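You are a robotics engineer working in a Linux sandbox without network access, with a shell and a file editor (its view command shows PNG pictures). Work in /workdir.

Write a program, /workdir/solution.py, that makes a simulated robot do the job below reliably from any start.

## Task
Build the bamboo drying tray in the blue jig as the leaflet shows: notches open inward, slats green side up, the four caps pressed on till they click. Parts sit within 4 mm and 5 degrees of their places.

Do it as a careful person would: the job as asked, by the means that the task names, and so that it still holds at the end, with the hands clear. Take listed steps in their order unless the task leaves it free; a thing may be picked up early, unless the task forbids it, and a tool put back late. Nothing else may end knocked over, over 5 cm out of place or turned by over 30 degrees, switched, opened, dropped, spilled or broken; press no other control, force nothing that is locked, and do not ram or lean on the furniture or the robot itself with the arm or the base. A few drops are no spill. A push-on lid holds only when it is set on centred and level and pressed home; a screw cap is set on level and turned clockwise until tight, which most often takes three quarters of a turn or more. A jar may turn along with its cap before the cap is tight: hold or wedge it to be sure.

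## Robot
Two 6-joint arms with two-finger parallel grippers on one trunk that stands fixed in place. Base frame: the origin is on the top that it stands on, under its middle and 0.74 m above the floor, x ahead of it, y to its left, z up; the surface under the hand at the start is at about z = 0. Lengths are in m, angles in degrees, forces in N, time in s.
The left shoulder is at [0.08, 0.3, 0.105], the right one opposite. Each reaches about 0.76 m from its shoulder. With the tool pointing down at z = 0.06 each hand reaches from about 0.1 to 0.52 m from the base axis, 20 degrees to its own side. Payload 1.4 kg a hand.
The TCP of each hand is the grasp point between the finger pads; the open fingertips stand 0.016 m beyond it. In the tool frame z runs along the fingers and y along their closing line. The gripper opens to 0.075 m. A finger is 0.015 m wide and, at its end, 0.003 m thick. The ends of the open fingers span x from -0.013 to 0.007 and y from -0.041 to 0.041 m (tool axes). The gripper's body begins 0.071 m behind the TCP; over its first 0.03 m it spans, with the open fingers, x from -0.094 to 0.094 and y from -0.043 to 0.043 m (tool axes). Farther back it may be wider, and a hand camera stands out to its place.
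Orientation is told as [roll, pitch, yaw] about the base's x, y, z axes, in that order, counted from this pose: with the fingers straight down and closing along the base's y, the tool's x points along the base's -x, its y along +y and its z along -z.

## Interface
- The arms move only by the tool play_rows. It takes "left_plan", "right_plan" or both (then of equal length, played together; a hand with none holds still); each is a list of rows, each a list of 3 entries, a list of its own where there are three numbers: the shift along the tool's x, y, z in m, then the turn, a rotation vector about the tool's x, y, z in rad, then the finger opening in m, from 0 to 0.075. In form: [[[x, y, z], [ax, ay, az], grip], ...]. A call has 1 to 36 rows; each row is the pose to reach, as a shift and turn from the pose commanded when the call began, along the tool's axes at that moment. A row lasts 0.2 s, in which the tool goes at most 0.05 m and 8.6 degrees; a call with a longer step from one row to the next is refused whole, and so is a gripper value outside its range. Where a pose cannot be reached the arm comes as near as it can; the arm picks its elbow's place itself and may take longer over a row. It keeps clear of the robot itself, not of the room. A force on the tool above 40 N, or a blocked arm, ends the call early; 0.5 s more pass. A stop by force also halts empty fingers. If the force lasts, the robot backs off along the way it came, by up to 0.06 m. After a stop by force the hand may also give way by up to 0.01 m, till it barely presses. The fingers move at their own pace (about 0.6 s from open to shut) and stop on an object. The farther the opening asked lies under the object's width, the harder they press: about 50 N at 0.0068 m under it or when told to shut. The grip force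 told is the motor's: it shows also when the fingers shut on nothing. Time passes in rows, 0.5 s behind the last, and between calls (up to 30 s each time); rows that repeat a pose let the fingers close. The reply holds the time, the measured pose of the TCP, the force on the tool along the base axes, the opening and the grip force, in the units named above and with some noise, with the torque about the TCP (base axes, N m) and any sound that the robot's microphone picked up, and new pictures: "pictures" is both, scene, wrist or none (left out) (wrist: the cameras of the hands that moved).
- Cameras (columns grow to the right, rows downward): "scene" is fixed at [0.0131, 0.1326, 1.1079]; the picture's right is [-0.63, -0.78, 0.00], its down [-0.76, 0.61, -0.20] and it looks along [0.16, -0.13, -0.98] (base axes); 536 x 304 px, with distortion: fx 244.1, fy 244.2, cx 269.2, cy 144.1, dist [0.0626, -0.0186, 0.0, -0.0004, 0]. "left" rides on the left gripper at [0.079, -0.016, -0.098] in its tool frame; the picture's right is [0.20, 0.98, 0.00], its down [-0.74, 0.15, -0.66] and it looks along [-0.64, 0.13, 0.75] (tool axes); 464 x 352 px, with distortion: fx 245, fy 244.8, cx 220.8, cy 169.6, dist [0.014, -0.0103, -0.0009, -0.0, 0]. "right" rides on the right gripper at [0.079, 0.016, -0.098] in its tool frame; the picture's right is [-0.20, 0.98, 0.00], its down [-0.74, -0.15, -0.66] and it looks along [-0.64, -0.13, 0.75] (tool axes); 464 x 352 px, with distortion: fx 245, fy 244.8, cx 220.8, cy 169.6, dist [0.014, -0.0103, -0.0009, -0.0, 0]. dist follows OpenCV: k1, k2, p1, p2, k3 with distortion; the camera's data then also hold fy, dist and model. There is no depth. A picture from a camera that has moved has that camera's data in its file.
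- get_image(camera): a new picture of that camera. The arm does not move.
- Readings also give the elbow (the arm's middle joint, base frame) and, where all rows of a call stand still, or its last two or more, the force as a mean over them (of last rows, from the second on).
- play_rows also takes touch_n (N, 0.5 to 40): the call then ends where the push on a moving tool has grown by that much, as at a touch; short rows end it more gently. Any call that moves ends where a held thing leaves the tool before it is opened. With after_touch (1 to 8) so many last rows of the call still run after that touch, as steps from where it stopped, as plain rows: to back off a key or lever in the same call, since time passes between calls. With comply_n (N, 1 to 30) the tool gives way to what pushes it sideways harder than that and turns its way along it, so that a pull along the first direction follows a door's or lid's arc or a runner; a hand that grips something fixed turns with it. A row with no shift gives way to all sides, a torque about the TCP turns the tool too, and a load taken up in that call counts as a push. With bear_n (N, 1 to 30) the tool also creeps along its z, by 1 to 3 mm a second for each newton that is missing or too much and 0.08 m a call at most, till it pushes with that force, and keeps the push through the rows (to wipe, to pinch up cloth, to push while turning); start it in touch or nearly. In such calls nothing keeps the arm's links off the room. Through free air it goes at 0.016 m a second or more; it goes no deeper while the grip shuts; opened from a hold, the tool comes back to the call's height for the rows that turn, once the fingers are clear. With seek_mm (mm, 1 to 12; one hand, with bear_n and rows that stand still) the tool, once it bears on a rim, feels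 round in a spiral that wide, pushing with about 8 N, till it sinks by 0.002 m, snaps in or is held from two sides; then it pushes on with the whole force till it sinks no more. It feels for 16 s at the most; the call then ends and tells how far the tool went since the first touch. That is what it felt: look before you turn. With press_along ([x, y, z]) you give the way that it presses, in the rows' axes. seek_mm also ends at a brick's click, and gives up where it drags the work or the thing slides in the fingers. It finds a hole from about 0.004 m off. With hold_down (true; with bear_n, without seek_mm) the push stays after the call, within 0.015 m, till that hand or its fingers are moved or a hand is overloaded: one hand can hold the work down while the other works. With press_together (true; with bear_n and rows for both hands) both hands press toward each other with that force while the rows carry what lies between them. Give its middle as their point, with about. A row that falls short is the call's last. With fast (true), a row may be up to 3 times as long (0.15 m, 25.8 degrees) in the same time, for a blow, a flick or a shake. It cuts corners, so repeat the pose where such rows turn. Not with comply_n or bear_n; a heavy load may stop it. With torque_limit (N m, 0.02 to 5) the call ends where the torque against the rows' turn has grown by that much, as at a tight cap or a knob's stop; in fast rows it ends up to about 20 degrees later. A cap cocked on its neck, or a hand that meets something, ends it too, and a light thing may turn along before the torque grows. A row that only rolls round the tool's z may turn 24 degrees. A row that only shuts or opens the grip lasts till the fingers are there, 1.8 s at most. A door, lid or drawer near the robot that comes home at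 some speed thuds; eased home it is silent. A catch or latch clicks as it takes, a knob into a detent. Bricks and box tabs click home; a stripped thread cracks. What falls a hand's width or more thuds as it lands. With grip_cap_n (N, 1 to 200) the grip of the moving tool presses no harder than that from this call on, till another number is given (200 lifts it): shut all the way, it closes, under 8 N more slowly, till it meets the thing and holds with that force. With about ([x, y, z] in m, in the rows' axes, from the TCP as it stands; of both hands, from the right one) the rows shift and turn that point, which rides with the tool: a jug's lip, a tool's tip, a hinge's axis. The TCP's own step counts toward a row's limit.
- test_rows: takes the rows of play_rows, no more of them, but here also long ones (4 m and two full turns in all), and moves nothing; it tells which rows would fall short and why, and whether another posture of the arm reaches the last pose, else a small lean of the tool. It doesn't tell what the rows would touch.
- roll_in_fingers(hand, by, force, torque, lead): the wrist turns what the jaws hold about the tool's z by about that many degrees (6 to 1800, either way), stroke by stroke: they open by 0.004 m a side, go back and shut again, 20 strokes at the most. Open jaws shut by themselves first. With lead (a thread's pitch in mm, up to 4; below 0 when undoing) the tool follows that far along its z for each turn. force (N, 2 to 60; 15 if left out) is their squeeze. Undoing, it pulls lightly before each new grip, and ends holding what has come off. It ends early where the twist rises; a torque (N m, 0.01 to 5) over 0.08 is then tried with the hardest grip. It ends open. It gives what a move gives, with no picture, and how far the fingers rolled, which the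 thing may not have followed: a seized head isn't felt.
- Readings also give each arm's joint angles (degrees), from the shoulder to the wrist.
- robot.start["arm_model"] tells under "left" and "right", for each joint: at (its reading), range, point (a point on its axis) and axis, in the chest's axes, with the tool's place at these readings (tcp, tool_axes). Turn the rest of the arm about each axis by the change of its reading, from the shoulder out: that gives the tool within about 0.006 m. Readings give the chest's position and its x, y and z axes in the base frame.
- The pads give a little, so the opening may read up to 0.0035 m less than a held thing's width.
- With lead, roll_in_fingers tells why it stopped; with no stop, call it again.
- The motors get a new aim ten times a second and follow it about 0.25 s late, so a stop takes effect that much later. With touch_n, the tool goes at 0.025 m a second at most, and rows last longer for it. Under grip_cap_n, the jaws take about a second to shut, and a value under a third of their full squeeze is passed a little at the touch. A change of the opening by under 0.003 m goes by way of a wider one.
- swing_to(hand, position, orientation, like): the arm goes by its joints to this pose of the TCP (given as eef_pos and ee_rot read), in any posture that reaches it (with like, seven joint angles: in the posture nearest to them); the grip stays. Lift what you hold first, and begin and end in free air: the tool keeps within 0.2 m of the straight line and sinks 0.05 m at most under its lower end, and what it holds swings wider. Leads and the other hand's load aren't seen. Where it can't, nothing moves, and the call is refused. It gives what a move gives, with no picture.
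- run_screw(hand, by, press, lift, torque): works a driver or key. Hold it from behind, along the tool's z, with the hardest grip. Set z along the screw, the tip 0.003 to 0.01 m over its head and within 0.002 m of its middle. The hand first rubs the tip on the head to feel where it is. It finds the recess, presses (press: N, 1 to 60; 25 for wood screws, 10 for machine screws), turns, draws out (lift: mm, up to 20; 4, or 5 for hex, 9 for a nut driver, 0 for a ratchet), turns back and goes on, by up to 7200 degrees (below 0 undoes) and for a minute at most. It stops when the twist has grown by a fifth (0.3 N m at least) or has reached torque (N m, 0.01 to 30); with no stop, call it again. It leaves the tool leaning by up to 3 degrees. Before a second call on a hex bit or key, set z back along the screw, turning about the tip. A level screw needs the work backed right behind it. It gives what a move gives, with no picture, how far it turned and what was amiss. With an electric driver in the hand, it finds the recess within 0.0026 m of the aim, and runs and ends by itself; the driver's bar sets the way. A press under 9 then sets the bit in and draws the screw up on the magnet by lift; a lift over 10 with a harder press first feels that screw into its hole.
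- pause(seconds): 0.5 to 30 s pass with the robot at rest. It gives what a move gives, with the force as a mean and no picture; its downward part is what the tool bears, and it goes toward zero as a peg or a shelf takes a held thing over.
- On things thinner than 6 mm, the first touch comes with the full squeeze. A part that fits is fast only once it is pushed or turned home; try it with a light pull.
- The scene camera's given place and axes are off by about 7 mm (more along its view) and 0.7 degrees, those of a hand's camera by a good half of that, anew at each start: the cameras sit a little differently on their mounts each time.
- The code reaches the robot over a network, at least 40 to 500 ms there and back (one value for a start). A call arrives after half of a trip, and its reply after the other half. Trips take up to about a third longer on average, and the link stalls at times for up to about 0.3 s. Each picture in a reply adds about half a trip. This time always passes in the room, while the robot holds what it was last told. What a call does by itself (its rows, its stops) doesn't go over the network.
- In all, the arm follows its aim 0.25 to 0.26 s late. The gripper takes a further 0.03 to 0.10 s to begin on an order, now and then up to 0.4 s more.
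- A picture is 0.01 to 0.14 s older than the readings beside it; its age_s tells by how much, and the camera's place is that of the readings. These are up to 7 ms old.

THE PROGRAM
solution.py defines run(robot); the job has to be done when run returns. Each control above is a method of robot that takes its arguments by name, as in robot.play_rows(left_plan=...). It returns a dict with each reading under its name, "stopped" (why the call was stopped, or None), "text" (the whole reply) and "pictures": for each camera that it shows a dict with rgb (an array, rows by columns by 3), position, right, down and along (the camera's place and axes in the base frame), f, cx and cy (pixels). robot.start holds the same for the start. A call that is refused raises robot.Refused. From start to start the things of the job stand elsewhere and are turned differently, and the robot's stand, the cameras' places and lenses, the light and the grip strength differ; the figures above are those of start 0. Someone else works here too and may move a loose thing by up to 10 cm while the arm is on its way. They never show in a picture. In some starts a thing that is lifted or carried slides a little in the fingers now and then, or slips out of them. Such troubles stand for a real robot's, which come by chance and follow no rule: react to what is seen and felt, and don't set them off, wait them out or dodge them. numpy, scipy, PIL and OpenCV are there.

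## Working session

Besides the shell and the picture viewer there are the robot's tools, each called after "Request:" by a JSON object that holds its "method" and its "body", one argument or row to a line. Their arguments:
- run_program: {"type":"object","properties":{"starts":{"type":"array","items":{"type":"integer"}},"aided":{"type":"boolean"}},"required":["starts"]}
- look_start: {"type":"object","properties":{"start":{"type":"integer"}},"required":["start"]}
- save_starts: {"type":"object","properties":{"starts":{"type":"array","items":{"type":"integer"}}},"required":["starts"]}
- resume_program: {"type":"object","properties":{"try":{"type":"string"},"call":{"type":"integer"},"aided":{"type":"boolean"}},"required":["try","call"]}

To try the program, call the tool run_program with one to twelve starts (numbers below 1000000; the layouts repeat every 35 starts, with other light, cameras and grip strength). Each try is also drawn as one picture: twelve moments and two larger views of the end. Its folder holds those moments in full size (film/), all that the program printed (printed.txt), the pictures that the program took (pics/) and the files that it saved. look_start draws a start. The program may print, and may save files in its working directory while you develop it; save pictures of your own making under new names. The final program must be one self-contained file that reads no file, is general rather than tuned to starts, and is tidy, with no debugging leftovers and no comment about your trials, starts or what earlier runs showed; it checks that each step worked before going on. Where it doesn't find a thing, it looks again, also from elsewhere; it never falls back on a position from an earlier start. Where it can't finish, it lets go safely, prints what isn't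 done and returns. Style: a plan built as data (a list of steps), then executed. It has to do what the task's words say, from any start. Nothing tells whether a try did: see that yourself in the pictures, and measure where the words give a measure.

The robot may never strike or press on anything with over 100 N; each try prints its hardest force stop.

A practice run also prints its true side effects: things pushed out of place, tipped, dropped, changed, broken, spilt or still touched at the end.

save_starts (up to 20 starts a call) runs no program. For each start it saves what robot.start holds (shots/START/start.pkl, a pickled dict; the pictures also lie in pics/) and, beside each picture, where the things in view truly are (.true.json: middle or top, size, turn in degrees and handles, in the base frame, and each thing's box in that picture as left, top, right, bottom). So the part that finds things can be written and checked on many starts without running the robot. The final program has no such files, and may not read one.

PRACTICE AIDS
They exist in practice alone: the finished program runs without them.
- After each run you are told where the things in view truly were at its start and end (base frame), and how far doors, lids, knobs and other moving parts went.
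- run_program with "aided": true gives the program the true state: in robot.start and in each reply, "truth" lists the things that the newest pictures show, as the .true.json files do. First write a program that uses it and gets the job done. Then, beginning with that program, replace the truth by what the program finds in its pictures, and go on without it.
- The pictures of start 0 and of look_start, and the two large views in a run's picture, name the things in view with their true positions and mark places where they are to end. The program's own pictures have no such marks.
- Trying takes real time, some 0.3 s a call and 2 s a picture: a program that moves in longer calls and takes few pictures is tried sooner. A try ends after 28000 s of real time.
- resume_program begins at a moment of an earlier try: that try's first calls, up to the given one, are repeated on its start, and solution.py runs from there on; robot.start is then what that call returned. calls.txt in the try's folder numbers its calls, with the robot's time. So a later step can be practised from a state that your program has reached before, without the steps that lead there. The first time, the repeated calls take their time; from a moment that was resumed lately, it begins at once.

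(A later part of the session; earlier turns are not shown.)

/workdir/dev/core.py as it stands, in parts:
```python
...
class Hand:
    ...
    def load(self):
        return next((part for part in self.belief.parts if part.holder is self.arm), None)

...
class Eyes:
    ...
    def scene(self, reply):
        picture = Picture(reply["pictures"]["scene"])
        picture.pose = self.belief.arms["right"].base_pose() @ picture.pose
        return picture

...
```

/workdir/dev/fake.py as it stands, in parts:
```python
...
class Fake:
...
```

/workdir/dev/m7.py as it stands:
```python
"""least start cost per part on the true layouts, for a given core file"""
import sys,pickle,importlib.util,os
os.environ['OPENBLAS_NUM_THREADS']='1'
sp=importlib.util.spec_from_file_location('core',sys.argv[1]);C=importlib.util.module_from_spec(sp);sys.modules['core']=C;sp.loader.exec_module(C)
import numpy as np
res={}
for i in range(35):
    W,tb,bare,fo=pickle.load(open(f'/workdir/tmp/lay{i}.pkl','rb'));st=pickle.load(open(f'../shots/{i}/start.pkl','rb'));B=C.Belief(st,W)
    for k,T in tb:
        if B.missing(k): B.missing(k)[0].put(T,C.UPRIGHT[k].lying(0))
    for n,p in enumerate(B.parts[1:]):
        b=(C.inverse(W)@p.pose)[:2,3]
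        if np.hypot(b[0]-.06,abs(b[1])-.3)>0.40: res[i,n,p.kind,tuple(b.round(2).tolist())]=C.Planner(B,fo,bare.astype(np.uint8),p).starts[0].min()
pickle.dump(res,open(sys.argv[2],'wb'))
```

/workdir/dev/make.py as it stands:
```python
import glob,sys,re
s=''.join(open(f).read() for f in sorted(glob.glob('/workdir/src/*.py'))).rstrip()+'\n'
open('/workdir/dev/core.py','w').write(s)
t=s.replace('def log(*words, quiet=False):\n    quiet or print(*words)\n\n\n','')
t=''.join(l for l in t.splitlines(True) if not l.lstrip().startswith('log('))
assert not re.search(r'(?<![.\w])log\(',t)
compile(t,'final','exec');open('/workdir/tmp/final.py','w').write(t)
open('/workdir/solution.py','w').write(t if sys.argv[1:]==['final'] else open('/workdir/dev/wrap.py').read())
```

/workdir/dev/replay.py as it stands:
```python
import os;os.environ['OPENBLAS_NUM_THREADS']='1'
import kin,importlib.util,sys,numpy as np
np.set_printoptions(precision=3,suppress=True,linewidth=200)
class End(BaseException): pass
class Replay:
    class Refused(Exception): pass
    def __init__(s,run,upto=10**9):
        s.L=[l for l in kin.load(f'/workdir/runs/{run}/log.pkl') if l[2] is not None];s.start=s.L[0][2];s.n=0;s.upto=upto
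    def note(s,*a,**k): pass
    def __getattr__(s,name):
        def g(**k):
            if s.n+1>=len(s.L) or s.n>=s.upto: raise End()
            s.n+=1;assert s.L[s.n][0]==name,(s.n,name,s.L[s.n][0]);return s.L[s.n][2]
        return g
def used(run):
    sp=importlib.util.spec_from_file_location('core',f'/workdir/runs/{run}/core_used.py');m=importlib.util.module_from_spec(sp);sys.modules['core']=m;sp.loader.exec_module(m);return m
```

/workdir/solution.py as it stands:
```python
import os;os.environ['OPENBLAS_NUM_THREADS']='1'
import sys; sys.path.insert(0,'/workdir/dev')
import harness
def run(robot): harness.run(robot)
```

```bash
cd /workdir; for s in 115 127; do grep -B9 -E "did not come" runs/025_start$s/log.txt | grep -E "fit the|at grasp|width|STOP|PRINT" | cut -c1-170;  grep -E "fit the slat at x = \+0.000, y = \+0.0(27|54|81) of the jig: (fit|lay)" runs/025_start$s/log.txt | cut -c60-170; done; grep -h STOP runs/025_start*/log.txt | grep -v "STOP None" | cut -c1-200
```

```text
 207    925  1458|   at grasp [ 1.3  1.2  1.9  0.2 -0.4  0.2]
 208    927  1460|   width 0.0
 210    932  1465| PRINT While trying to fit the slat at x = +0.000, y = +0.054 of the jig: the slat did not come between the fingers
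 250   1115  1729|   at grasp [ 0.7  0.7  0.1 -0.1 -0.1  0.1]
 251   1117  1731|   width 0.0
 253   1121  1736| PRINT While trying to fit the slat at x = +0.000, y = +0.081 of the jig: the slat did not come between the fingers
f the jig: lay left cost 3.7 form 0 tilt 47 at 0.029 opening 0.026 from [ 0.219  0.284 -0.   ]
f the jig: fit right cost 0.0 form 0 tilt 20 at 0.026 opening 0.026 from [0.029 0.292 0.   ]
f the jig: fit right cost 7.0 form 0 tilt 36 at -0.010 opening 0.043 from [ 0.275  0.049 -0.   ]
f the jig: lay right cost 7.1 form 0 tilt 47 at 0.042 opening 0.033 from [0.279 0.05  0.   ]
f the jig: fit right cost 0.0 form 0 tilt 20 at -0.026 opening 0.026 from [ 0.185 -0.037  0.   ]
f the jig: fit left cost 6.6 form 0 tilt 36 at 0.009 opening 0.073 from [ 0.275  0.333 -0.   ]
f the jig: fit left cost 6.4 form 0 tilt 28 at 0.043 opening 0.055 from [0.276 0.333 0.   ]
f the jig: fit right cost 0.0 form 0 tilt 20 at 0.026 opening 0.026 from [0.152 0.27  0.   ]
 210    976  1506|   at grasp [ 0.5  0.1  2.7  0.  -0.3 -0.1]
 211    979  1509|   at grasp again [ 1.2 -0.4  0.   0.1 -0.5 -0.1]
 212    981  1511|   width 0.0
 214    986  1518| PRINT While trying to fit the slat at x = +0.000, y = +0.027 of the jig: the slat did not come between the fingers
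 247   1144  1743|   at grasp [ 0.5  0.5  3.3 -0.1 -0.4  0.1]
 248   1147  1746|   at grasp again [ 0.6  0.1  0.6 -0.1 -0.5 -0. ]
 249   1149  1748|   width 0.0
 251   1154  1754| PRINT While trying to fit the slat at x = +0.000, y = +0.054 of the jig: the slat did not come between the fingers
 280   1305  1965|   at grasp [ 1.7  1.3  4.3  0.1 -0.6  0. ]
 281   1307  1968|   at grasp again [ 1.8  0.4 -1.7  0.  -0.4  0. ]
 282   1309  1971|   width 0.0001
 284   1314  1975| PRINT While trying to fit the slat at x = +0.000, y = +0.081 of the jig: the slat did not come between the fingers
f the jig: fit left cost 6.4 form 0 tilt 36 at 0.009 opening 0.073 from [ 0.279  0.318 -0.   ]
f the jig: lay left cost 7.1 form 0 tilt 47 at 0.047 opening 0.033 from [ 0.286  0.322 -0.   ]
f the jig: fit left cost 0.0 form 0 tilt 20 at 0.026 opening 0.026 from [0.066 0.322 0.   ]
f the jig: lay left cost 7.9 form 0 tilt 47 at -0.043 opening 0.043 from [ 0.266  0.151 -0.   ]
f the jig: fit left cost 3.3 form 0 tilt 42 at 0.046 opening 0.026 from [ 0.259  0.144 -0.   ]
f the jig: lay left cost 11.7 form 0 tilt 47 at 0.071 opening 0.055 from [ 0.373  0.303 -0.   ]
f the jig: lay left cost 12.8 form 0 tilt 51 at -0.074 opening 0.026 from [0.426 0.378 0.   ]
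f the jig: fit left cost 0.0 form 0 tilt 20 at -0.026 opening 0.026 from [ 0.108  0.225 -0.   ]
```

```bash
cd /workdir; grep -v "true limit" tmp/f28a.txt | grep -E "While|!!|push|Not done|Error|slat at x = \+0.000, y = \+0.(108|081)" | cut -c1-200; grep -c "true limit" tmp/f28a.txt; cd dev; sed -e 's/if np.hypot(b\[0\]-.06,abs(b\[1\])-.3)>0.40: //' m7.py > m8.py; echo 'print({k:round(float(v),1) for k,v in res.items() if v>8})' >> m8.py; (timeout 250 python3 m8.py core.py ../tmp/m8.pkl & Z=-3,3 timeout 280 python3 fake.py 21 drop:6:1 slide:9 drop:18:1 > ../tmp/f21.txt 2>&1; wait); grep -v "true limit" ../tmp/f21.txt | grep -E "While|!!|push|Not done|calls|Error" | cut -c1-200 | tail
```

```text
207 12 78 | fit the slat at x = +0.000, y = +0.081 of the jig: fit left cost 7.5 form 0 tilt 36 at 0.026 opening 0.073 from [ 0.324  0.308 -0.   ]
223 13 82 | fit the slat at x = +0.000, y = +0.108 of the jig: lay left cost 9.5 form 0 tilt 28 at -0.053 opening 0.075 from [-0.207  0.294  0.   ]
234 14 84 | fit the slat at x = +0.000, y = +0.108 of the jig: fit left cost 0.0 form 0 tilt 20 at -0.026 opening 0.026 from [ 0.177  0.32  -0.   ]
13
!! EVENT ['drop', '6', '1'] slat
While trying to fit the slat at x = +0.000, y = -0.108 of the jig: the left arm was stopped: left the tool
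While trying to fit the slat at x = +0.000, y = -0.108 of the jig: the slat has slipped out of the fingers
!! EVENT ['slide', '9'] slat
While trying to fit the slat at x = +0.000, y = -0.108 of the jig: the slat does not sit in the fingers as it was taken
!! EVENT ['drop', '18', '1'] slat
While trying to fit the slat at x = +0.000, y = +0.108 of the jig: the left arm was stopped: left the tool
While trying to fit the slat at x = +0.000, y = +0.108 of the jig: the slat has slipped out of the fingers
calls 454 pics 280 simtime 1950.9999999999968 cpu 156.8469569683075
```

```bash
cd /workdir; python3 - <<'EOF'
import pickle
d=pickle.load(open('/workdir/tmp/n.pkl','rb'));print({k:round(float(v),1) for k,v in d.items() if v>7})
EOF
rm -rf tmp/src_026; cp -r src tmp/src_026; python3 dev/make.py final; cp solution.py tmp/final_026.py; wc -l solution.py; awk 'length>120' solution.py | wc -l; grep -n -E "log\(|open\(|pickle|truth|import " solution.py; python3 -m pyflakes solution.py 2>&1 | head; head -32 solution.py; cd dev; cat > ff.py <<'EOF'
import importlib.util,sys,time
from fake import Fake
sp=importlib.util.spec_from_file_location('sol','/workdir/solution.py');S=importlib.util.module_from_spec(sp);sys.modules['sol']=S;sp.loader.exec_module(S)
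f=Fake(int(sys.argv[1]));t=time.time();S.run(f);print('calls',f.n,'picks',f.picks,'cpu',time.time()-t)
EOF
(Z=2,-2 timeout 200 python3 ff.py 10 2>&1 | grep -v "true limit" | tail -5 & Z=0,0 timeout 200 python3 ff.py 28 2>&1 | grep -v "true limit" | tail -5; wait)
```

```text
{(28, 7, 'slat', (0.13, 0.28)): 1000.0}
2270 solution.py
0
8:from contextlib import contextmanager, suppress
9:from dataclasses import dataclass, replace
10:from functools import cache, cached_property
11:from itertools import dropwhile, islice, product
13:import cv2
14:import numpy as np
15:from scipy.linalg import block_diag
16:from scipy.spatial import ConvexHull, cKDTree
17:from scipy.spatial.transform import Rotation
309:    return np.log(rgb + 6.0) @ np.array([[0.3, 0.5, 0.2], [1, -1, 0], [0.5, 0.5, -1]]).T
430:            down, right = np.gradient(np.log(cv2.GaussianBlur(picture.image, (0, 0), 0.5) + 6), axis=(0, 1))
python3.13: No module named pyflakes
"""Builds the bamboo drying tray in the blue jig.

Everything is reckoned in the jig's frame: origin on the table under its middle, x along the battens,
y along the rails.  One Kalman filter holds the poses of the parts and the errors of both arms and their
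cameras; each picture corrects it by fitting the edges of the known shapes.  The job is a list of steps
(make_plan), each of which is carried out, looked at, and done again if it did not work.
"""
from contextlib import contextmanager, suppress
from dataclasses import dataclass, replace
from functools import cache, cached_property
from itertools import dropwhile, islice, product

import cv2
import numpy as np
from scipy.linalg import block_diag
from scipy.spatial import ConvexHull, cKDTree
from scipy.spatial.transform import Rotation

MM, DEG = 0.001, np.pi / 180
UP = np.array([0.0, 0.0, 1.0])
TOOL_DOWN = np.diag([-1.0, 1.0, -1.0])


# ---------------------------------------------------------------- poses

def turn(vector):
    return cv2.Rodrigues(np.asarray(vector, float))[0]


def pose(position=(0, 0, 0), axes=np.eye(3)):
    T = np.eye(4)
    T[:3, :3], T[:3, 3] = axes, position
calls 384 picks 23 cpu 107.20923233032227
calls 395 picks 23 cpu 126.24624466896057
```

```bash
cd /workdir; cmp solution.py tmp/final_026.py && echo same; ls runs | tail -3; ps aux | grep -E "fake|ff.py|m8" | grep -v grep | wc -l; df -h /workdir | tail -1
```

```text
same
025_start136
025_start140
025_start160
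0
/dev/vda        252G   19G   63G  24% /
```

Request:
{"method": "run_program", "body": {
  "starts": [161,162,163,164,165,166,167,168,169,170,171,172]
}}

```text
start 161: the program ran to its end; ended at 1724 s after 403 calls; force stops 0; side effects: none; picture: runs/026_start161/film.png
truly, at the start (base frame, m): pinned foot batten middle [0.477, -0.024, 0.028], turned 8.0 degrees; notched rail middle [0.347, -0.204, 0.009], turned 0.0 degrees; brown cover strip middle [0.381, -0.285, 0.005], turned 0.0 degrees; pinned foot batten middle [0.537, 0.031, 0.028], turned -2.0 degrees; notched rail middle [0.392, -0.247, 0.009], turned 0.0 degrees; brown cover strip middle [0.591, -0.355, 0.005], turned 4.0 degrees; green bamboo slat middle [0.25, 0.28, 0.005], turned 1.0 degrees; green bamboo slat middle [0.101, 0.145, 0.005], turned -25.0 degrees; green bamboo slat middle [0.317, 0.304, 0.005], turned 7.0 degrees; green bamboo slat middle [0.374, 0.288, 0.005], turned 1.0 degrees; green bamboo slat middle [0.411, 0.262, 0.005], turned -3.0 degrees; green bamboo slat middle [0.461, 0.259, 0.005], turned -4.0 degrees; green bamboo slat middle [0.498, 0.245, 0.005], turned 2.0 degrees; green bamboo slat middle [0.584, 0.189, 0.005], turned 2.0 degrees; green bamboo slat middle [0.66, 0.375, 0.005], turned 63.0 degrees; bamboo pin cap middle [0.607, -0.048, 0.01], turned 105.0 degrees
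truly, at the end (base frame, m): pinned foot batten middle [0.333, 0.128, 0.04], turned 90.0 degrees; notched rail middle [0.26, -0.005, 0.035], turned -90.0 degrees; brown cover strip middle [0.261, -0.004, 0.051], turned 90.0 degrees; pinned foot batten middle [0.332, -0.137, 0.04], turned -90.0 degrees; notched rail middle [0.405, -0.004, 0.035], turned 90.0 degrees; brown cover strip middle [0.405, -0.004, 0.051], turned 90.0 degrees; green bamboo slat middle [0.334, 0.022, 0.041], turned 91.0 degrees; green bamboo slat middle [0.334, 0.077, 0.041], turned 91.0 degrees; green bamboo slat middle [0.333, -0.004, 0.041], turned -89.0 degrees; green bamboo slat middle [0.334, -0.031, 0.041], turned -89.0 degrees; green bamboo slat middle [0.334, -0.058, 0.041], turned 91.0 degrees; green bamboo slat middle [0.334, -0.112, 0.041], turned -89.0 degrees; green bamboo slat middle [0.333, -0.085, 0.041], turned 91.0 degrees; green bamboo slat middle [0.334, 0.104, 0.041], turned 91.0 degrees; green bamboo slat middle [0.334, 0.05, 0.041], turned 91.0 degrees; bamboo pin cap middle [0.405, 0.128, 0.065], turned 143.0 degrees

start 162: the program ran to its end; ended at 2201 s after 487 calls; force stops 0; side effects: none; picture: runs/026_start162/film.png
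truly, at the start (base frame, m): pinned foot batten middle [0.486, 0.046, 0.028], turned -8.0 degrees; notched rail middle [0.407, -0.195, 0.009], turned -177.0 degrees; brown cover strip middle [0.275, -0.311, 0.005], turned -2.0 degrees; pinned foot batten middle [0.55, -0.038, 0.028], turned -5.0 degrees; notched rail middle [0.376, -0.253, 0.009], turned 0.0 degrees; brown cover strip middle [0.376, -0.357, 0.005], turned 0.0 degrees; green bamboo slat middle [0.205, 0.204, 0.005], turned -31.0 degrees; green bamboo slat middle [0.426, 0.307, 0.005], turned -23.0 degrees; green bamboo slat middle [0.325, 0.293, 0.005], turned -1.0 degrees; green bamboo slat middle [0.365, 0.266, 0.005], turned 1.0 degrees; green bamboo slat middle [0.441, 0.053, 0.005], turned -180.0 degrees; green bamboo slat middle [0.707, 0.299, 0.005], turned -148.0 degrees; green bamboo slat middle [0.494, 0.299, 0.005], turned -5.0 degrees; green bamboo slat middle [0.612, 0.315, 0.005], turned 20.0 degrees; green bamboo slat middle [0.598, 0.146, 0.005], turned -177.0 degrees; bamboo pin cap middle [0.603, -0.359, 0.01], turned 102.0 degrees
truly, at the end (base frame, m): pinned foot batten middle [0.333, 0.127, 0.04], turned -90.0 degrees; notched rail middle [0.261, -0.005, 0.035], turned -90.0 degrees; brown cover strip middle [0.261, -0.005, 0.051], turned 90.0 degrees; pinned foot batten middle [0.333, -0.137, 0.04], turned -90.0 degrees; notched rail middle [0.405, -0.004, 0.035], turned 90.0 degrees; brown cover strip middle [0.405, -0.004, 0.051], turned 90.0 degrees; green bamboo slat middle [0.333, -0.112, 0.041], turned -90.0 degrees; green bamboo slat middle [0.334, -0.085, 0.041], turned -90.0 degrees; green bamboo slat middle [0.333, -0.032, 0.041], turned -90.0 degrees;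 green bamboo slat middle [0.334, -0.059, 0.041], turned 91.0 degrees; green bamboo slat middle [0.334, 0.103, 0.041], turned -90.0 degrees; green bamboo slat middle [0.334, 0.076, 0.041], turned -89.0 degrees; green bamboo slat middle [0.334, -0.005, 0.041], turned -90.0 degrees; green bamboo slat middle [0.334, 0.022, 0.041], turned 90.0 degrees; green bamboo slat middle [0.334, 0.049, 0.041], turned -90.0 degrees; bamboo pin cap middle [0.261, 0.128, 0.065], turned 162.0 degrees
While trying to fit the slat at x = +0.000, y = +0.027 of the jig: the slat did not come between the fingers
While trying to fit the slat at x = +0.000, y = +0.054 of the jig: the slat did not come between the fingers
While trying to fit the slat at x = +0.000, y = +0.081 of the jig: the slat does not sit in the fingers as it was taken

start 163: the program ran to its end; ended at 2015 s after 435 calls; force stops 0; side effects: none; picture: runs/026_start163/film.png
truly, at the start (base frame, m): pinned foot batten middle [0.444, 0.016, 0.028], turned 4.0 degrees; notched rail middle [0.298, -0.251, 0.009], turned -1.0 degrees; brown cover strip middle [0.325, -0.366, 0.005], turned -1.0 degrees; pinned foot batten middle [0.545, 0.062, 0.028], turned 170.0 degrees; notched rail middle [0.324, -0.307, 0.009], turned -4.0 degrees; brown cover strip middle [0.329, -0.41, 0.005], turned -2.0 degrees; green bamboo slat middle [0.06, 0.17, 0.005], turned 63.0 degrees; green bamboo slat middle [0.229, 0.247, 0.005], turned 2.0 degrees; green bamboo slat middle [0.276, 0.216, 0.005], turned -5.0 degrees; green bamboo slat middle [0.315, 0.213, 0.005], turned -1.0 degrees; green bamboo slat middle [0.358, 0.213, 0.005], turned 1.0 degrees; green bamboo slat middle [0.39, 0.257, 0.005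], turned 0.0 degrees; green bamboo slat middle [0.443, 0.21, 0.005], turned 3.0 degrees; green bamboo slat middle [0.481, 0.213, 0.005], turned -1.0 degrees; green bamboo slat middle [0.608, 0.259, 0.005], turned -150.0 degrees; bamboo pin cap middle [0.478, -0.116, 0.01], turned 47.0 degrees
truly, at the end (base frame, m): pinned foot batten middle [0.282, 0.077, 0.04], turned 90.0 degrees; notched rail middle [0.21, -0.055, 0.035], turned -90.0 degrees; brown cover strip middle [0.211, -0.055, 0.051], turned 90.0 degrees; pinned foot batten middle [0.282, -0.186, 0.04], turned 90.0 degrees; notched rail middle [0.355, -0.054, 0.035], turned 90.0 degrees; brown cover strip middle [0.354, -0.054, 0.051], turned 90.0 degrees; green bamboo slat middle [0.282, 0.053, 0.041], turned 91.0 degrees; green bamboo slat middle [0.283, -0.001, 0.041], turned 91.0 degrees; green bamboo slat middle [0.284, -0.108, 0.041], turned 90.0 degrees; green bamboo slat middle [0.283, -0.081, 0.041], turned 90.0 degrees; green bamboo slat middle [0.284, -0.054, 0.041], turned 90.0 degrees; green bamboo slat middle [0.284, -0.027, 0.041], turned 90.0 degrees; green bamboo slat middle [0.284, -0.162, 0.041], turned -89.0 degrees; green bamboo slat middle [0.284, -0.135, 0.041], turned 90.0 degrees; green bamboo slat middle [0.283, 0.026, 0.041], turned -89.0 degrees; bamboo pin cap middle [0.354, -0.186, 0.065], turned 28.0 degrees
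While trying to fit the rail at x = -0.072, y = +0.000 of the jig: the right arm was stopped: stopped in row 11 (right hand): the held thing left the tool; the commanded pose is now the measured one
While trying to fit the rail at x = -0.072, y = +0.000 of the jig: the rail has slipped out of the fingers
While trying to fit the slat at x = +0.000, y = -0.108 of the jig: the slat does not sit in the fingers as it was taken
While trying to fit the cap at x = +0.072, y = -0.132 of the jig: the cap is not where it was

start 164: the program ran to its end; ended at 1860 s after 421 calls; force stops 0; side effects: none; picture: runs/026_start164/film.png
truly, at the start (base frame, m): pinned foot batten middle [0.504, -0.062, 0.028], turned -25.0 degrees; notched rail middle [0.426, -0.288, 0.009], turned 11.0 degrees; brown cover strip middle [0.323, -0.412, 0.005], turned -176.0 degrees; pinned foot batten middle [0.584, 0.004, 0.028], turned -178.0 degrees; notched rail middle [0.36, -0.356, 0.009], turned -1.0 degrees; brown cover strip middle [0.4, -0.493, 0.005], turned -176.0 degrees; green bamboo slat middle [0.235, 0.195, 0.005], turned -2.0 degrees; green bamboo slat middle [0.282, 0.179, 0.005], turned 4.0 degrees; green bamboo slat middle [0.334, 0.165, 0.005], turned 0.0 degrees; green bamboo slat middle [0.385, 0.203, 0.005], turned 13.0 degrees; green bamboo slat middle [0.442, 0.13, 0.005], turned 0.0 degrees; green bamboo slat middle [0.151, 0.128, 0.005], turned 175.0 degrees; green bamboo slat middle [0.497, 0.208, 0.005], turned -3.0 degrees; green bamboo slat middle [0.53, 0.162, 0.005], turned 0.0 degrees; green bamboo slat middle [0.678, 0.217, 0.005], turned 141.0 degrees; bamboo pin cap middle [0.624, -0.365, 0.01], turned -154.0 degrees
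truly, at the end (base frame, m): pinned foot batten middle [0.333, 0.027, 0.04], turned -90.0 degrees; notched rail middle [0.405, -0.105, 0.035], turned 90.0 degrees; brown cover strip middle [0.261, -0.105, 0.051], turned -90.0 degrees; pinned foot batten middle [0.333, -0.237, 0.04], turned 90.0 degrees; notched rail middle [0.261, -0.105, 0.035], turned -90.0 degrees; brown cover strip middle [0.405, -0.106, 0.051], turned -90.0 degrees; green bamboo slat middle [0.333, -0.105, 0.041], turned 90.0 degrees; green bamboo slat middle [0.334, -0.078, 0.041], turned 90.0 degrees; green bamboo slat middle [0.334, -0.132, 0.041], turned -90.0 degrees; green bamboo slat middle [0.333, -0.159, 0.041], turned -90.0 degrees; green bamboo slat middle [0.334, -0.213, 0.041], turned -90.0 degrees; green bamboo slat middle [0.334, -0.024, 0.041], turned -90.0 degrees; green bamboo slat middle [0.334, -0.186, 0.041], turned -90.0 degrees; green bamboo slat middle [0.334, -0.052, 0.041], turned 90.0 degrees; green bamboo slat middle [0.334, 0.003, 0.041], turned 90.0 degrees; bamboo pin cap middle [0.261, 0.028, 0.065], turned -94.0 degrees

start 165: the program ran to its end; ended at 2158 s after 480 calls; force stops 0; side effects: none; picture: runs/026_start165/film.png
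truly, at the start (base frame, m): pinned foot batten middle [0.481, -0.075, 0.028], turned 0.0 degrees; notched rail middle [0.295, -0.301, 0.009], turned -4.0 degrees; brown cover strip middle [0.35, -0.423, 0.005], turned 0.0 degrees; pinned foot batten middle [0.58, -0.042, 0.028], turned -15.0 degrees; notched rail middle [0.355, -0.358, 0.009], turned 0.0 degrees; brown cover strip middle [0.461, -0.481, 0.005], turned 173.0 degrees; green bamboo slat middle [0.174, 0.038, 0.005], turned -24.0 degrees; green bamboo slat middle [0.277, 0.185, 0.005], turned 2.0 degrees; green bamboo slat middle [0.062, 0.132, 0.005], turned 167.0 degrees; green bamboo slat middle [0.34, 0.205, 0.005], turned 19.0 degrees; green bamboo slat middle [0.398, 0.197, 0.005], turned -3.0 degrees; green bamboo slat middle [0.481, 0.168, 0.005], turned -7.0 degrees; green bamboo slat middle [0.608, 0.215, 0.005], turned -160.0 degrees; green bamboo slat middle [0.538, 0.223, 0.005], turned 4.0 degrees; green bamboo slat middle [0.444, -0.006, 0.005], turned -3.0 degrees; bamboo pin cap middle [0.474, -0.23, 0.01], turned 111.0 degrees
truly, at the end (base frame, m): pinned foot batten middle [0.333, 0.027, 0.04], turned 90.0 degrees; notched rail middle [0.261, -0.105, 0.035], turned -90.0 degrees; brown cover strip middle [0.261, -0.104, 0.051], turned 90.0 degrees; pinned foot batten middle [0.332, -0.237, 0.04], turned -90.0 degrees; notched rail middle [0.405, -0.105, 0.035], turned 90.0 degrees; brown cover strip middle [0.405, -0.106, 0.051], turned -90.0 degrees; green bamboo slat middle [0.334, -0.132, 0.041], turned -90.0 degrees; green bamboo slat middle [0.334, -0.079, 0.041], turned 90.0 degrees; green bamboo slat middle [0.334, 0.003, 0.041], turned -90.0 degrees; green bamboo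 slat middle [0.333, -0.186, 0.041], turned -90.0 degrees; green bamboo slat middle [0.333, -0.213, 0.041], turned -90.0 degrees; green bamboo slat middle [0.334, -0.159, 0.041], turned -90.0 degrees; green bamboo slat middle [0.334, -0.051, 0.041], turned -90.0 degrees; green bamboo slat middle [0.334, -0.105, 0.041], turned 90.0 degrees; green bamboo slat middle [0.334, -0.024, 0.041], turned 90.0 degrees; bamboo pin cap middle [0.26, -0.236, 0.065], turned 131.0 degrees
While trying to fit the batten at x = +0.000, y = +0.132 of the jig: the right arm was stopped: stopped in row 9 (right hand): the held thing left the tool; the commanded pose is now the measured one
While trying to fit the batten at x = +0.000, y = +0.132 of the jig: the batten has slipped out of the fingers
While trying to fit the slat at x = +0.000, y = -0.054 of the jig: the right arm was stopped: stopped in row 7 (right hand): the held thing left the tool; the commanded pose is now the measured one
While trying to fit the slat at x = +0.000, y = -0.054 of the jig: the slat has slipped out of the fingers

start 166: the program ran to its end; ended at 1760 s after 401 calls; force stops 0; side effects: none; picture: runs/026_start166/film.png
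truly, at the start (base frame, m): pinned foot batten middle [0.443, -0.039, 0.028], turned 8.0 degrees; notched rail middle [0.346, -0.257, 0.009], turned -1.0 degrees; brown cover strip middle [0.326, -0.355, 0.005], turned 0.0 degrees; pinned foot batten middle [0.532, 0.017, 0.028], turned 17.0 degrees; notched rail middle [0.305, -0.309, 0.009], turned -2.0 degrees; brown cover strip middle [0.353, -0.399, 0.005], turned -179.0 degrees; green bamboo slat middle [0.197, 0.198, 0.005], turned 0.0 degrees; green bamboo slat middle [0.233, 0.248, 0.005], turned 0.0 degrees; green bamboo slat middle [0.28, 0.197, 0.005], turned 1.0 degrees; green bamboo slat middle [0.338, 0.197, 0.005], turned 1.0 degrees; green bamboo slat middle [0.436, 0.214, 0.005], turned 179.0 degrees; green bamboo slat middle [0.382, 0.229, 0.005], turned -1.0 degrees; green bamboo slat middle [0.05, 0.136, 0.005], turned 45.0 degrees; green bamboo slat middle [0.473, 0.229, 0.005], turned -2.0 degrees; green bamboo slat middle [0.561, 0.31, 0.005], turned -166.0 degrees; bamboo pin cap middle [0.417, -0.204, 0.01], turned 23.0 degrees
truly, at the end (base frame, m): pinned foot batten middle [0.282, 0.077, 0.04], turned 90.0 degrees; notched rail middle [0.355, -0.054, 0.035], turned 90.0 degrees; brown cover strip middle [0.211, -0.055, 0.051], turned 90.0 degrees; pinned foot batten middle [0.283, -0.187, 0.04], turned -90.0 degrees; notched rail middle [0.211, -0.056, 0.035], turned -90.0 degrees; brown cover strip middle [0.355, -0.056, 0.051], turned -90.0 degrees; green bamboo slat middle [0.282, -0.001, 0.041], turned 91.0 degrees; green bamboo slat middle [0.284, -0.028, 0.041], turned 91.0 degrees; green bamboo slat middle [0.284, -0.136, 0.041], turned 91.0 degrees; green bamboo slat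 middle [0.284, -0.163, 0.041], turned -90.0 degrees; green bamboo slat middle [0.284, -0.055, 0.041], turned -89.0 degrees; green bamboo slat middle [0.283, -0.082, 0.041], turned 91.0 degrees; green bamboo slat middle [0.283, 0.053, 0.041], turned 91.0 degrees; green bamboo slat middle [0.284, -0.109, 0.041], turned 91.0 degrees; green bamboo slat middle [0.282, 0.025, 0.041], turned 91.0 degrees; bamboo pin cap middle [0.211, -0.187, 0.065], turned 62.0 degrees

start 167: the program ran to its end; ended at 1671 s after 397 calls; force stops 0; side effects: none; picture: runs/026_start167/film.png
truly, at the start (base frame, m): pinned foot batten middle [0.484, 0.011, 0.028], turned 3.0 degrees; notched rail middle [0.38, -0.2, 0.009], turned -1.0 degrees; brown cover strip middle [0.289, -0.32, 0.005], turned -12.0 degrees; pinned foot batten middle [0.572, -0.014, 0.028], turned 19.0 degrees; notched rail middle [0.439, -0.245, 0.009], turned -1.0 degrees; brown cover strip middle [0.442, -0.393, 0.005], turned 0.0 degrees; green bamboo slat middle [0.138, 0.139, 0.005], turned -28.0 degrees; green bamboo slat middle [0.227, 0.238, 0.005], turned -18.0 degrees; green bamboo slat middle [0.317, 0.287, 0.005], turned -11.0 degrees; green bamboo slat middle [0.37, 0.288, 0.005], turned 179.0 degrees; green bamboo slat middle [0.405, 0.266, 0.005], turned 3.0 degrees; green bamboo slat middle [0.454, 0.253, 0.005], turned 6.0 degrees; green bamboo slat middle [0.521, 0.283, 0.005], turned -10.0 degrees; green bamboo slat middle [0.716, 0.296, 0.005], turned -162.0 degrees; green bamboo slat middle [0.594, 0.293, 0.005], turned -17.0 degrees; bamboo pin cap middle [0.573, -0.29, 0.01], turned 12.0 degrees
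truly, at the end (base frame, m): pinned foot batten middle [0.332, 0.127, 0.04], turned 90.0 degrees; notched rail middle [0.405, -0.004, 0.035], turned 90.0 degrees; brown cover strip middle [0.261, -0.004, 0.051], turned 90.0 degrees; pinned foot batten middle [0.333, -0.137, 0.04], turned 90.0 degrees; notched rail middle [0.26, -0.006, 0.035], turned -90.0 degrees; brown cover strip middle [0.405, -0.005, 0.051], turned 90.0 degrees; green bamboo slat middle [0.333, 0.049, 0.041], turned 91.0 degrees; green bamboo slat middle [0.334, 0.022, 0.041], turned 91.0 degrees; green bamboo slat middle [0.333, -0.086, 0.041], turned -89.0 degrees; green bamboo slat middle [0.334, -0.005, 0.041], turned 91.0 degrees; green bamboo slat middle [0.333, -0.059, 0.041], turned 91.0 degrees; green bamboo slat middle [0.333, -0.113, 0.041], turned 91.0 degrees; green bamboo slat middle [0.333, -0.032, 0.041], turned -89.0 degrees; green bamboo slat middle [0.334, 0.103, 0.041], turned -89.0 degrees; green bamboo slat middle [0.334, 0.076, 0.041], turned -89.0 degrees; bamboo pin cap middle [0.404, 0.127, 0.065], turned 51.0 degrees
While trying to fit the slat at x = +0.000, y = +0.108 of the jig: the slat does not sit in the fingers as it was taken

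start 168: the program ran to its end; ended at 2153 s after 513 calls; force stops 0; side effects: none; picture: runs/026_start168/film.png
truly, at the start (base frame, m): pinned foot batten middle [0.483, -0.015, 0.028], turned 9.0 degrees; notched rail middle [0.41, -0.195, 0.009], turned -2.0 degrees; brown cover strip middle [0.36, -0.308, 0.005], turned 1.0 degrees; pinned foot batten middle [0.537, 0.025, 0.028], turned 0.0 degrees; notched rail middle [0.366, -0.253, 0.009], turned 3.0 degrees; brown cover strip middle [0.348, -0.35, 0.005], turned -1.0 degrees; green bamboo slat middle [0.133, 0.066, 0.005], turned 8.0 degrees; green bamboo slat middle [0.27, 0.251, 0.005], turned -15.0 degrees; green bamboo slat middle [0.322, 0.248, 0.005], turned 0.0 degrees; green bamboo slat middle [0.131, 0.282, 0.005], turned -180.0 degrees; green bamboo slat middle [0.662, 0.296, 0.005], turned -170.0 degrees; green bamboo slat middle [0.441, 0.275, 0.005], turned -2.0 degrees; green bamboo slat middle [0.472, 0.263, 0.005], turned 0.0 degrees; green bamboo slat middle [0.526, 0.293, 0.005], turned 173.0 degrees; green bamboo slat middle [0.359, 0.292, 0.005], turned -180.0 degrees; bamboo pin cap middle [0.6, 0.042, 0.01], turned -114.0 degrees
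truly, at the end (base frame, m): pinned foot batten middle [0.332, 0.127, 0.04], turned 90.0 degrees; notched rail middle [0.405, -0.005, 0.035], turned 90.0 degrees; brown cover strip middle [0.404, -0.005, 0.051], turned 90.0 degrees; pinned foot batten middle [0.333, -0.137, 0.04], turned 90.0 degrees; notched rail middle [0.26, -0.005, 0.035], turned -90.0 degrees; brown cover strip middle [0.261, -0.005, 0.051], turned 90.0 degrees; green bamboo slat middle [0.333, 0.049, 0.041], turned 90.0 degrees; green bamboo slat middle [0.334, 0.022, 0.041], turned -90.0 degrees; green bamboo slat middle [0.333, -0.005, 0.041], turned 90.0 degrees; green bamboo slat middle [0.333, 0.103, 0.041], turned 90.0 degrees; green bamboo slat middle [0.334, 0.076, 0.041], turned -90.0 degrees; green bamboo slat middle [0.334, -0.087, 0.041], turned 90.0 degrees; green bamboo slat middle [0.334, -0.032, 0.041], turned -90.0 degrees; green bamboo slat middle [0.334, -0.113, 0.041], turned 90.0 degrees; green bamboo slat middle [0.334, -0.059, 0.041], turned 90.0 degrees; bamboo pin cap middle [0.404, 0.127, 0.065], turned -74.0 degrees
While trying to fit the slat at x = +0.000, y = +0.081 of the jig: the slat did not come between the fingers
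While trying to fit the slat at x = +0.000, y = +0.081 of the jig: the slat did not come between the fingers
While trying to fit the slat at x = +0.000, y = +0.108 of the jig: the left arm was stopped: out of reach
While trying to fit the slat at x = +0.000, y = +0.108 of the jig: the left arm was stopped: out of reach
While trying to fit the slat at x = +0.000, y = +0.108 of the jig: the left arm was stopped: out of reach
While trying to fit the slat at x = +0.000, y = +0.108 of the jig: the left arm was stopped: out of reach
While trying to fit the slat at x = +0.000, y = +0.108 of the jig: the left arm was stopped: out of reach
While trying to fit the slat at x = +0.000, y = +0.108 of the jig: the left arm was stopped: out of reach
While trying to fit the slat at x = +0.000, y = +0.108 of the jig: the left arm was stopped: out of reach
While trying to fit the slat at x = +0.000, y = +0.108 of the jig: the left arm was stopped: out of reach
While trying to fit the slat at x = +0.000, y = +0.108 of the jig: the left arm was stopped: out of reach
While trying to fit the slat at x = +0.000, y = +0.108 of the jig: the right arm was stopped: out of reach
While trying to fit the slat at x = +0.000, y = +0.108 of the jig: the left arm was stopped: out of reach
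While trying to fit the slat at x = +0.000, y = +0.108 of the jig: the left arm was stopped: out of reach
While trying to fit the slat at x = +0.000, y = +0.108 of the jig: the left arm was stopped: out of reach
While trying to fit the slat at x = +0.000, y = +0.108 of the jig: the left arm was stopped: out of reach
While trying to fit the slat at x = +0.000, y = +0.108 of the jig: the left arm was stopped: out of reach
While trying to fit the slat at x = +0.000, y = +0.108 of the jig: the right arm was stopped: out of reach
While trying to fit the slat at x = +0.000, y = +0.108 of the jig: the left arm was stopped: out of reach
While trying to fit the slat at x = +0.000, y = +0.108 of the jig: the left arm was stopped: out of reach
While trying to fit the slat at x = +0.000, y = +0.108 of the jig: the left arm was stopped: out of reach
While trying to fit the slat at x = +0.000, y = +0.108 of the jig: the left arm was stopped: out of reach
While trying to fit the slat at x = +0.000, y = +0.108 of the jig: the right arm was stopped: out of reach

start 169: the program ran to its end; ended at 1868 s after 439 calls; force stops 0; side effects: none; picture: runs/026_start169/film.png
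truly, at the start (base frame, m): pinned foot batten middle [0.478, -0.015, 0.028], turned -7.0 degrees; notched rail middle [0.376, -0.201, 0.009], turned 0.0 degrees; brown cover strip middle [0.375, -0.314, 0.005], turned 2.0 degrees; pinned foot batten middle [0.534, -0.006, 0.028], turned -2.0 degrees; notched rail middle [0.387, -0.254, 0.009], turned 5.0 degrees; brown cover strip middle [0.382, -0.362, 0.005], turned -2.0 degrees; green bamboo slat middle [0.253, 0.276, 0.005], turned 3.0 degrees; green bamboo slat middle [0.324, 0.277, 0.005], turned 0.0 degrees; green bamboo slat middle [0.093, 0.115, 0.005], turned -41.0 degrees; green bamboo slat middle [0.358, 0.294, 0.005], turned -4.0 degrees; green bamboo slat middle [0.401, 0.28, 0.005], turned -5.0 degrees; green bamboo slat middle [0.453, 0.27, 0.005], turned 4.0 degrees; green bamboo slat middle [0.532, 0.178, 0.005], turned -22.0 degrees; green bamboo slat middle [0.547, 0.367, 0.005], turned 2.0 degrees; green bamboo slat middle [0.668, 0.296, 0.005], turned 125.0 degrees; bamboo pin cap middle [0.469, -0.153, 0.01], turned 52.0 degrees
truly, at the end (base frame, m): pinned foot batten middle [0.332, 0.128, 0.04], turned 90.0 degrees; notched rail middle [0.405, -0.004, 0.035], turned 90.0 degrees; brown cover strip middle [0.261, -0.004, 0.051], turned 90.0 degrees; pinned foot batten middle [0.332, -0.136, 0.04], turned -90.0 degrees; notched rail middle [0.261, -0.005, 0.035], turned -90.0 degrees; brown cover strip middle [0.405, -0.004, 0.051], turned 90.0 degrees; green bamboo slat middle [0.334, -0.031, 0.041], turned 90.0 degrees; green bamboo slat middle [0.334, -0.058, 0.041], turned -89.0 degrees; green bamboo slat middle [0.334, 0.022, 0.041], turned 91.0 degrees; green bamboo slat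 middle [0.334, 0.049, 0.041], turned -90.0 degrees; green bamboo slat middle [0.334, 0.077, 0.041], turned -89.0 degrees; green bamboo slat middle [0.334, -0.112, 0.041], turned -90.0 degrees; green bamboo slat middle [0.334, -0.085, 0.041], turned -89.0 degrees; green bamboo slat middle [0.334, -0.004, 0.041], turned -89.0 degrees; green bamboo slat middle [0.334, 0.103, 0.041], turned 90.0 degrees; bamboo pin cap middle [0.26, -0.136, 0.065], turned 53.0 degrees
While trying to fit the slat at x = +0.000, y = -0.108 of the jig: the slat lies otherwise than it did
While trying to fit the cap at x = +0.072, y = -0.132 of the jig: the cap did not click

start 170: the program ran to its end; ended at 1952 s after 435 calls; force stops 0; side effects: none; picture: runs/026_start170/film.png
truly, at the start (base frame, m): pinned foot batten middle [0.43, -0.051, 0.028], turned 7.0 degrees; notched rail middle [0.268, -0.267, 0.009], turned 0.0 degrees; brown cover strip middle [0.317, -0.361, 0.005], turned 3.0 degrees; pinned foot batten middle [0.485, -0.056, 0.028], turned -2.0 degrees; notched rail middle [0.137, -0.087, 0.009], turned 104.0 degrees; brown cover strip middle [0.326, -0.407, 0.005], turned 0.0 degrees; green bamboo slat middle [0.183, 0.216, 0.005], turned 5.0 degrees; green bamboo slat middle [0.231, 0.212, 0.005], turned 1.0 degrees; green bamboo slat middle [0.279, 0.231, 0.005], turned 0.0 degrees; green bamboo slat middle [0.055, 0.135, 0.005], turned 125.0 degrees; green bamboo slat middle [0.614, 0.269, 0.005], turned -10.0 degrees; green bamboo slat middle [0.484, 0.076, 0.005], turned -95.0 degrees; green bamboo slat middle [0.424, 0.223, 0.005], turned -5.0 degrees; green bamboo slat middle [0.527, 0.243, 0.005], turned -21.0 degrees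; green bamboo slat middle [0.35, 0.245, 0.005], turned -160.0 degrees; bamboo pin cap middle [0.564, -0.318, 0.01], turned 115.0 degrees
truly, at the end (base frame, m): pinned foot batten middle [0.282, 0.077, 0.04], turned 90.0 degrees; notched rail middle [0.211, -0.054, 0.035], turned -90.0 degrees; brown cover strip middle [0.211, -0.054, 0.051], turned 90.0 degrees; pinned foot batten middle [0.282, -0.187, 0.04], turned -90.0 degrees; notched rail middle [0.355, -0.054, 0.035], turned 90.0 degrees; brown cover strip middle [0.355, -0.055, 0.051], turned 90.0 degrees; green bamboo slat middle [0.283, -0.001, 0.041], turned 90.0 degrees; green bamboo slat middle [0.284, -0.081, 0.041], turned 90.0 degrees; green bamboo slat middle [0.284, -0.054, 0.041], turned 90.0 degrees; green bamboo slat middle [0.283, 0.027, 0.041], turned -90.0 degrees; green bamboo slat middle [0.284, 0.053, 0.041], turned -90.0 degrees; green bamboo slat middle [0.283, -0.027, 0.041], turned -90.0 degrees; green bamboo slat middle [0.284, -0.136, 0.041], turned -90.0 degrees; green bamboo slat middle [0.284, -0.162, 0.041], turned 90.0 degrees; green bamboo slat middle [0.283, -0.108, 0.041], turned -90.0 degrees; bamboo pin cap middle [0.354, 0.077, 0.065], turned -127.0 degrees
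While trying to fit the slat at x = +0.000, y = +0.081 of the jig: the slat does not sit in the fingers as it was taken
While trying to fit the slat at x = +0.000, y = +0.108 of the jig: the slat did not come between the fingers
While trying to fit the slat at x = +0.000, y = +0.108 of the jig: the slat does not sit in the fingers as it was taken

start 171: the program ran to its end; ended at 1972 s after 449 calls; force stops 0; side effects: none; picture: runs/026_start171/film.png
truly, at the start (base frame, m): pinned foot batten middle [0.48, -0.241, 0.028], turned -13.0 degrees; notched rail middle [0.28, -0.398, 0.009], turned 3.0 degrees; brown cover strip middle [0.391, -0.515, 0.005], turned -1.0 degrees; pinned foot batten middle [0.541, -0.199, 0.028], turned 2.0 degrees; notched rail middle [0.362, -0.458, 0.009], turned 3.0 degrees; brown cover strip middle [0.387, -0.559, 0.005], turned -1.0 degrees; green bamboo slat middle [0.226, 0.097, 0.005], turned 9.0 degrees; green bamboo slat middle [0.268, 0.098, 0.005], turned 0.0 degrees; green bamboo slat middle [0.324, 0.054, 0.005], turned -2.0 degrees; green bamboo slat middle [0.366, 0.162, 0.005], turned 92.0 degrees; green bamboo slat middle [0.366, 0.059, 0.005], turned 3.0 degrees; green bamboo slat middle [0.121, 0.115, 0.005], turned -17.0 degrees; green bamboo slat middle [0.44, 0.001, 0.005], turned 31.0 degrees; green bamboo slat middle [0.514, 0.105, 0.005], turned -5.0 degrees; green bamboo slat middle [0.572, 0.062, 0.005], turned -173.0 degrees; bamboo pin cap middle [0.701, -0.495, 0.01], turned -21.0 degrees
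truly, at the end (base frame, m): pinned foot batten middle [0.332, -0.073, 0.04], turned -90.0 degrees; notched rail middle [0.26, -0.206, 0.035], turned -90.0 degrees; brown cover strip middle [0.261, -0.206, 0.051], turned 90.0 degrees; pinned foot batten middle [0.333, -0.337, 0.04], turned -90.0 degrees; notched rail middle [0.405, -0.205, 0.035], turned 90.0 degrees; brown cover strip middle [0.404, -0.205, 0.051], turned 90.0 degrees; green bamboo slat middle [0.334, -0.205, 0.041], turned -90.0 degrees; green bamboo slat middle [0.334, -0.178, 0.041], turned -90.0 degrees; green bamboo slat middle [0.334, -0.26, 0.041], turned -90.0 degrees; green bamboo slat middle [0.332, -0.125, 0.041], turned 90.0 degrees; green bamboo slat middle [0.334, -0.287, 0.041], turned -90.0 degrees; green bamboo slat middle [0.333, -0.098, 0.041], turned 90.0 degrees; green bamboo slat middle [0.334, -0.313, 0.041], turned -90.0 degrees; green bamboo slat middle [0.334, -0.232, 0.041], turned -90.0 degrees; green bamboo slat middle [0.334, -0.152, 0.041], turned -90.0 degrees; bamboo pin cap middle [0.26, -0.073, 0.065], turned -80.0 degrees
While trying to fit the strip at x = +0.072, y = +0.000 of the jig: the strip did not come between the fingers
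While trying to fit the strip at x = -0.072, y = +0.000 of the jig: the strip did not come between the fingers

start 172: the program ran to its end; ended at 1781 s after 406 calls; force stops 0; side effects: none; picture: runs/026_start172/film.png
truly, at the start (base frame, m): pinned foot batten middle [0.487, -0.061, 0.028], turned -176.0 degrees; notched rail middle [0.36, -0.292, 0.009], turned -3.0 degrees; brown cover strip middle [0.359, -0.413, 0.005], turned -2.0 degrees; pinned foot batten middle [0.549, -0.121, 0.028], turned 2.0 degrees; notched rail middle [0.405, -0.355, 0.009], turned 176.0 degrees; brown cover strip middle [0.376, -0.457, 0.005], turned 0.0 degrees; green bamboo slat middle [0.164, 0.175, 0.005], turned -130.0 degrees; green bamboo slat middle [0.268, 0.174, 0.005], turned -2.0 degrees; green bamboo slat middle [0.324, 0.17, 0.005], turned 4.0 degrees; green bamboo slat middle [0.373, 0.15, 0.005], turned -3.0 degrees; green bamboo slat middle [0.416, 0.183, 0.005], turned -3.0 degrees; green bamboo slat middle [0.453, 0.169, 0.005], turned 1.0 degrees; green bamboo slat middle [0.503, 0.158, 0.005], turned -2.0 degrees; green bamboo slat middle [0.545, 0.158, 0.005], turned 0.0 degrees; green bamboo slat middle [0.671, 0.257, 0.005], turned -109.0 degrees; bamboo pin cap middle [0.581, 0.066, 0.01], turned -77.0 degrees
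truly, at the end (base frame, m): pinned foot batten middle [0.333, 0.026, 0.04], turned 90.0 degrees; notched rail middle [0.405, -0.106, 0.035], turned 90.0 degrees; brown cover strip middle [0.261, -0.106, 0.051], turned 90.0 degrees; pinned foot batten middle [0.333, -0.237, 0.04], turned -90.0 degrees; notched rail middle [0.261, -0.106, 0.035], turned -90.0 degrees; brown cover strip middle [0.405, -0.106, 0.051], turned 90.0 degrees; green bamboo slat middle [0.334, 0.002, 0.041], turned 90.0 degrees; green bamboo slat middle [0.332, -0.079, 0.041], turned 90.0 degrees; green bamboo slat middle [0.334, -0.187, 0.041], turned -90.0 degrees; green bamboo slat middle [0.334, -0.16, 0.041], turned -90.0 degrees; green bamboo slat middle [0.333, -0.133, 0.041], turned 90.0 degrees; green bamboo slat middle [0.334, -0.214, 0.041], turned -90.0 degrees; green bamboo slat middle [0.334, -0.052, 0.041], turned 90.0 degrees; green bamboo slat middle [0.334, -0.106, 0.041], turned 90.0 degrees; green bamboo slat middle [0.334, -0.025, 0.041], turned -90.0 degrees; bamboo pin cap middle [0.405, 0.026, 0.065], turned -77.0 degrees
While trying to fit the slat at x = +0.000, y = -0.108 of the jig: the slat does not sit in the fingers as it was taken
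```

```bash
cd /workdir; ls runs/026_start161 runs/026_start161/film; tail -3 runs/026_start161/calls.txt | cut -c1-300; for s in $(seq 161 172); do echo $s $(grep -c -i -E "snap|click" runs/026_start$s/calls.txt) $(grep -c -i thud runs/026_start$s/calls.txt) $(ls runs/026_start$s/pics | wc -l); done; ls runs/026_start161/pics | tail -4
```

```text
runs/026_start161:
calls.txt
film
film.png
pics
printed.txt
solution.py

runs/026_start161/film:
00_0s.png
01_37s.png
02_107s.png
03_164s.png
04_250s.png
05_413s.png
06_574s.png
07_898s.png
08_1056s.png
09_1237s.png
10_1526s.png
11_1724s.png
401 1715.8 s play_rows
402 1718.0 s play_rows
403 1724.4 s play_rows
161 0 0 462
162 0 0 550
163 0 0 512
164 0 0 478
165 0 0 542
166 0 0 464
167 0 0 450
168 0 0 570
169 0 0 500
170 0 0 506
171 0 0 504
172 0 0 452
456_left.json
456_left.png
460_left.json
460_left.png
```

```bash
cd /workdir; python3 - <<'EOF'
import cv2,glob,numpy as np,json
print(cv2.imread(sorted(glob.glob('runs/026_start161/film/*.png'))[-1]).shape)
tiles=[]
for s in range(161,173):
    im=cv2.imread(sorted(glob.glob(f'runs/026_start{s}/film/*.png'))[-1])
    j=json.load(open(sorted(glob.glob(f'runs/026_start{s}/pics/*scene.json'))[0]))
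    c={161:(.333,-.005),162:(.333,-.005),163:(.283,-.055),164:(.333,-.105),165:(.333,-.105),166:(.283,-.055),167:(.333,-.005),168:(.333,-.005),169:(.333,-.005),170:(.283,-.055),171:(.333,-.205),172:(.333,-.105)}[s]
    d=np.array([*c,.05])-j['position'];z=d@j['along'];f=j.get('f',j.get('fx'));k=im.shape[1]/536
    u,v=(j['cx']+f*(d@j['right'])/z)*k,(j['cy']+f*(d@j['down'])/z)*k
    t=cv2.getRectSubPix(im,(int(100*k),int(100*k)),(float(u),float(v)));t=cv2.resize(t,(400,400),interpolation=cv2.INTER_CUBIC)
    cv2.putText(t,str(s),(5,22),0,.7,(255,255,255),2);tiles.append(t)
cv2.imwrite('tmp/ends026.png',np.vstack([np.hstack(tiles[i:i+4]) for i in (0,4,8)]))
EOF
```

```text
(400, 640, 3)
```

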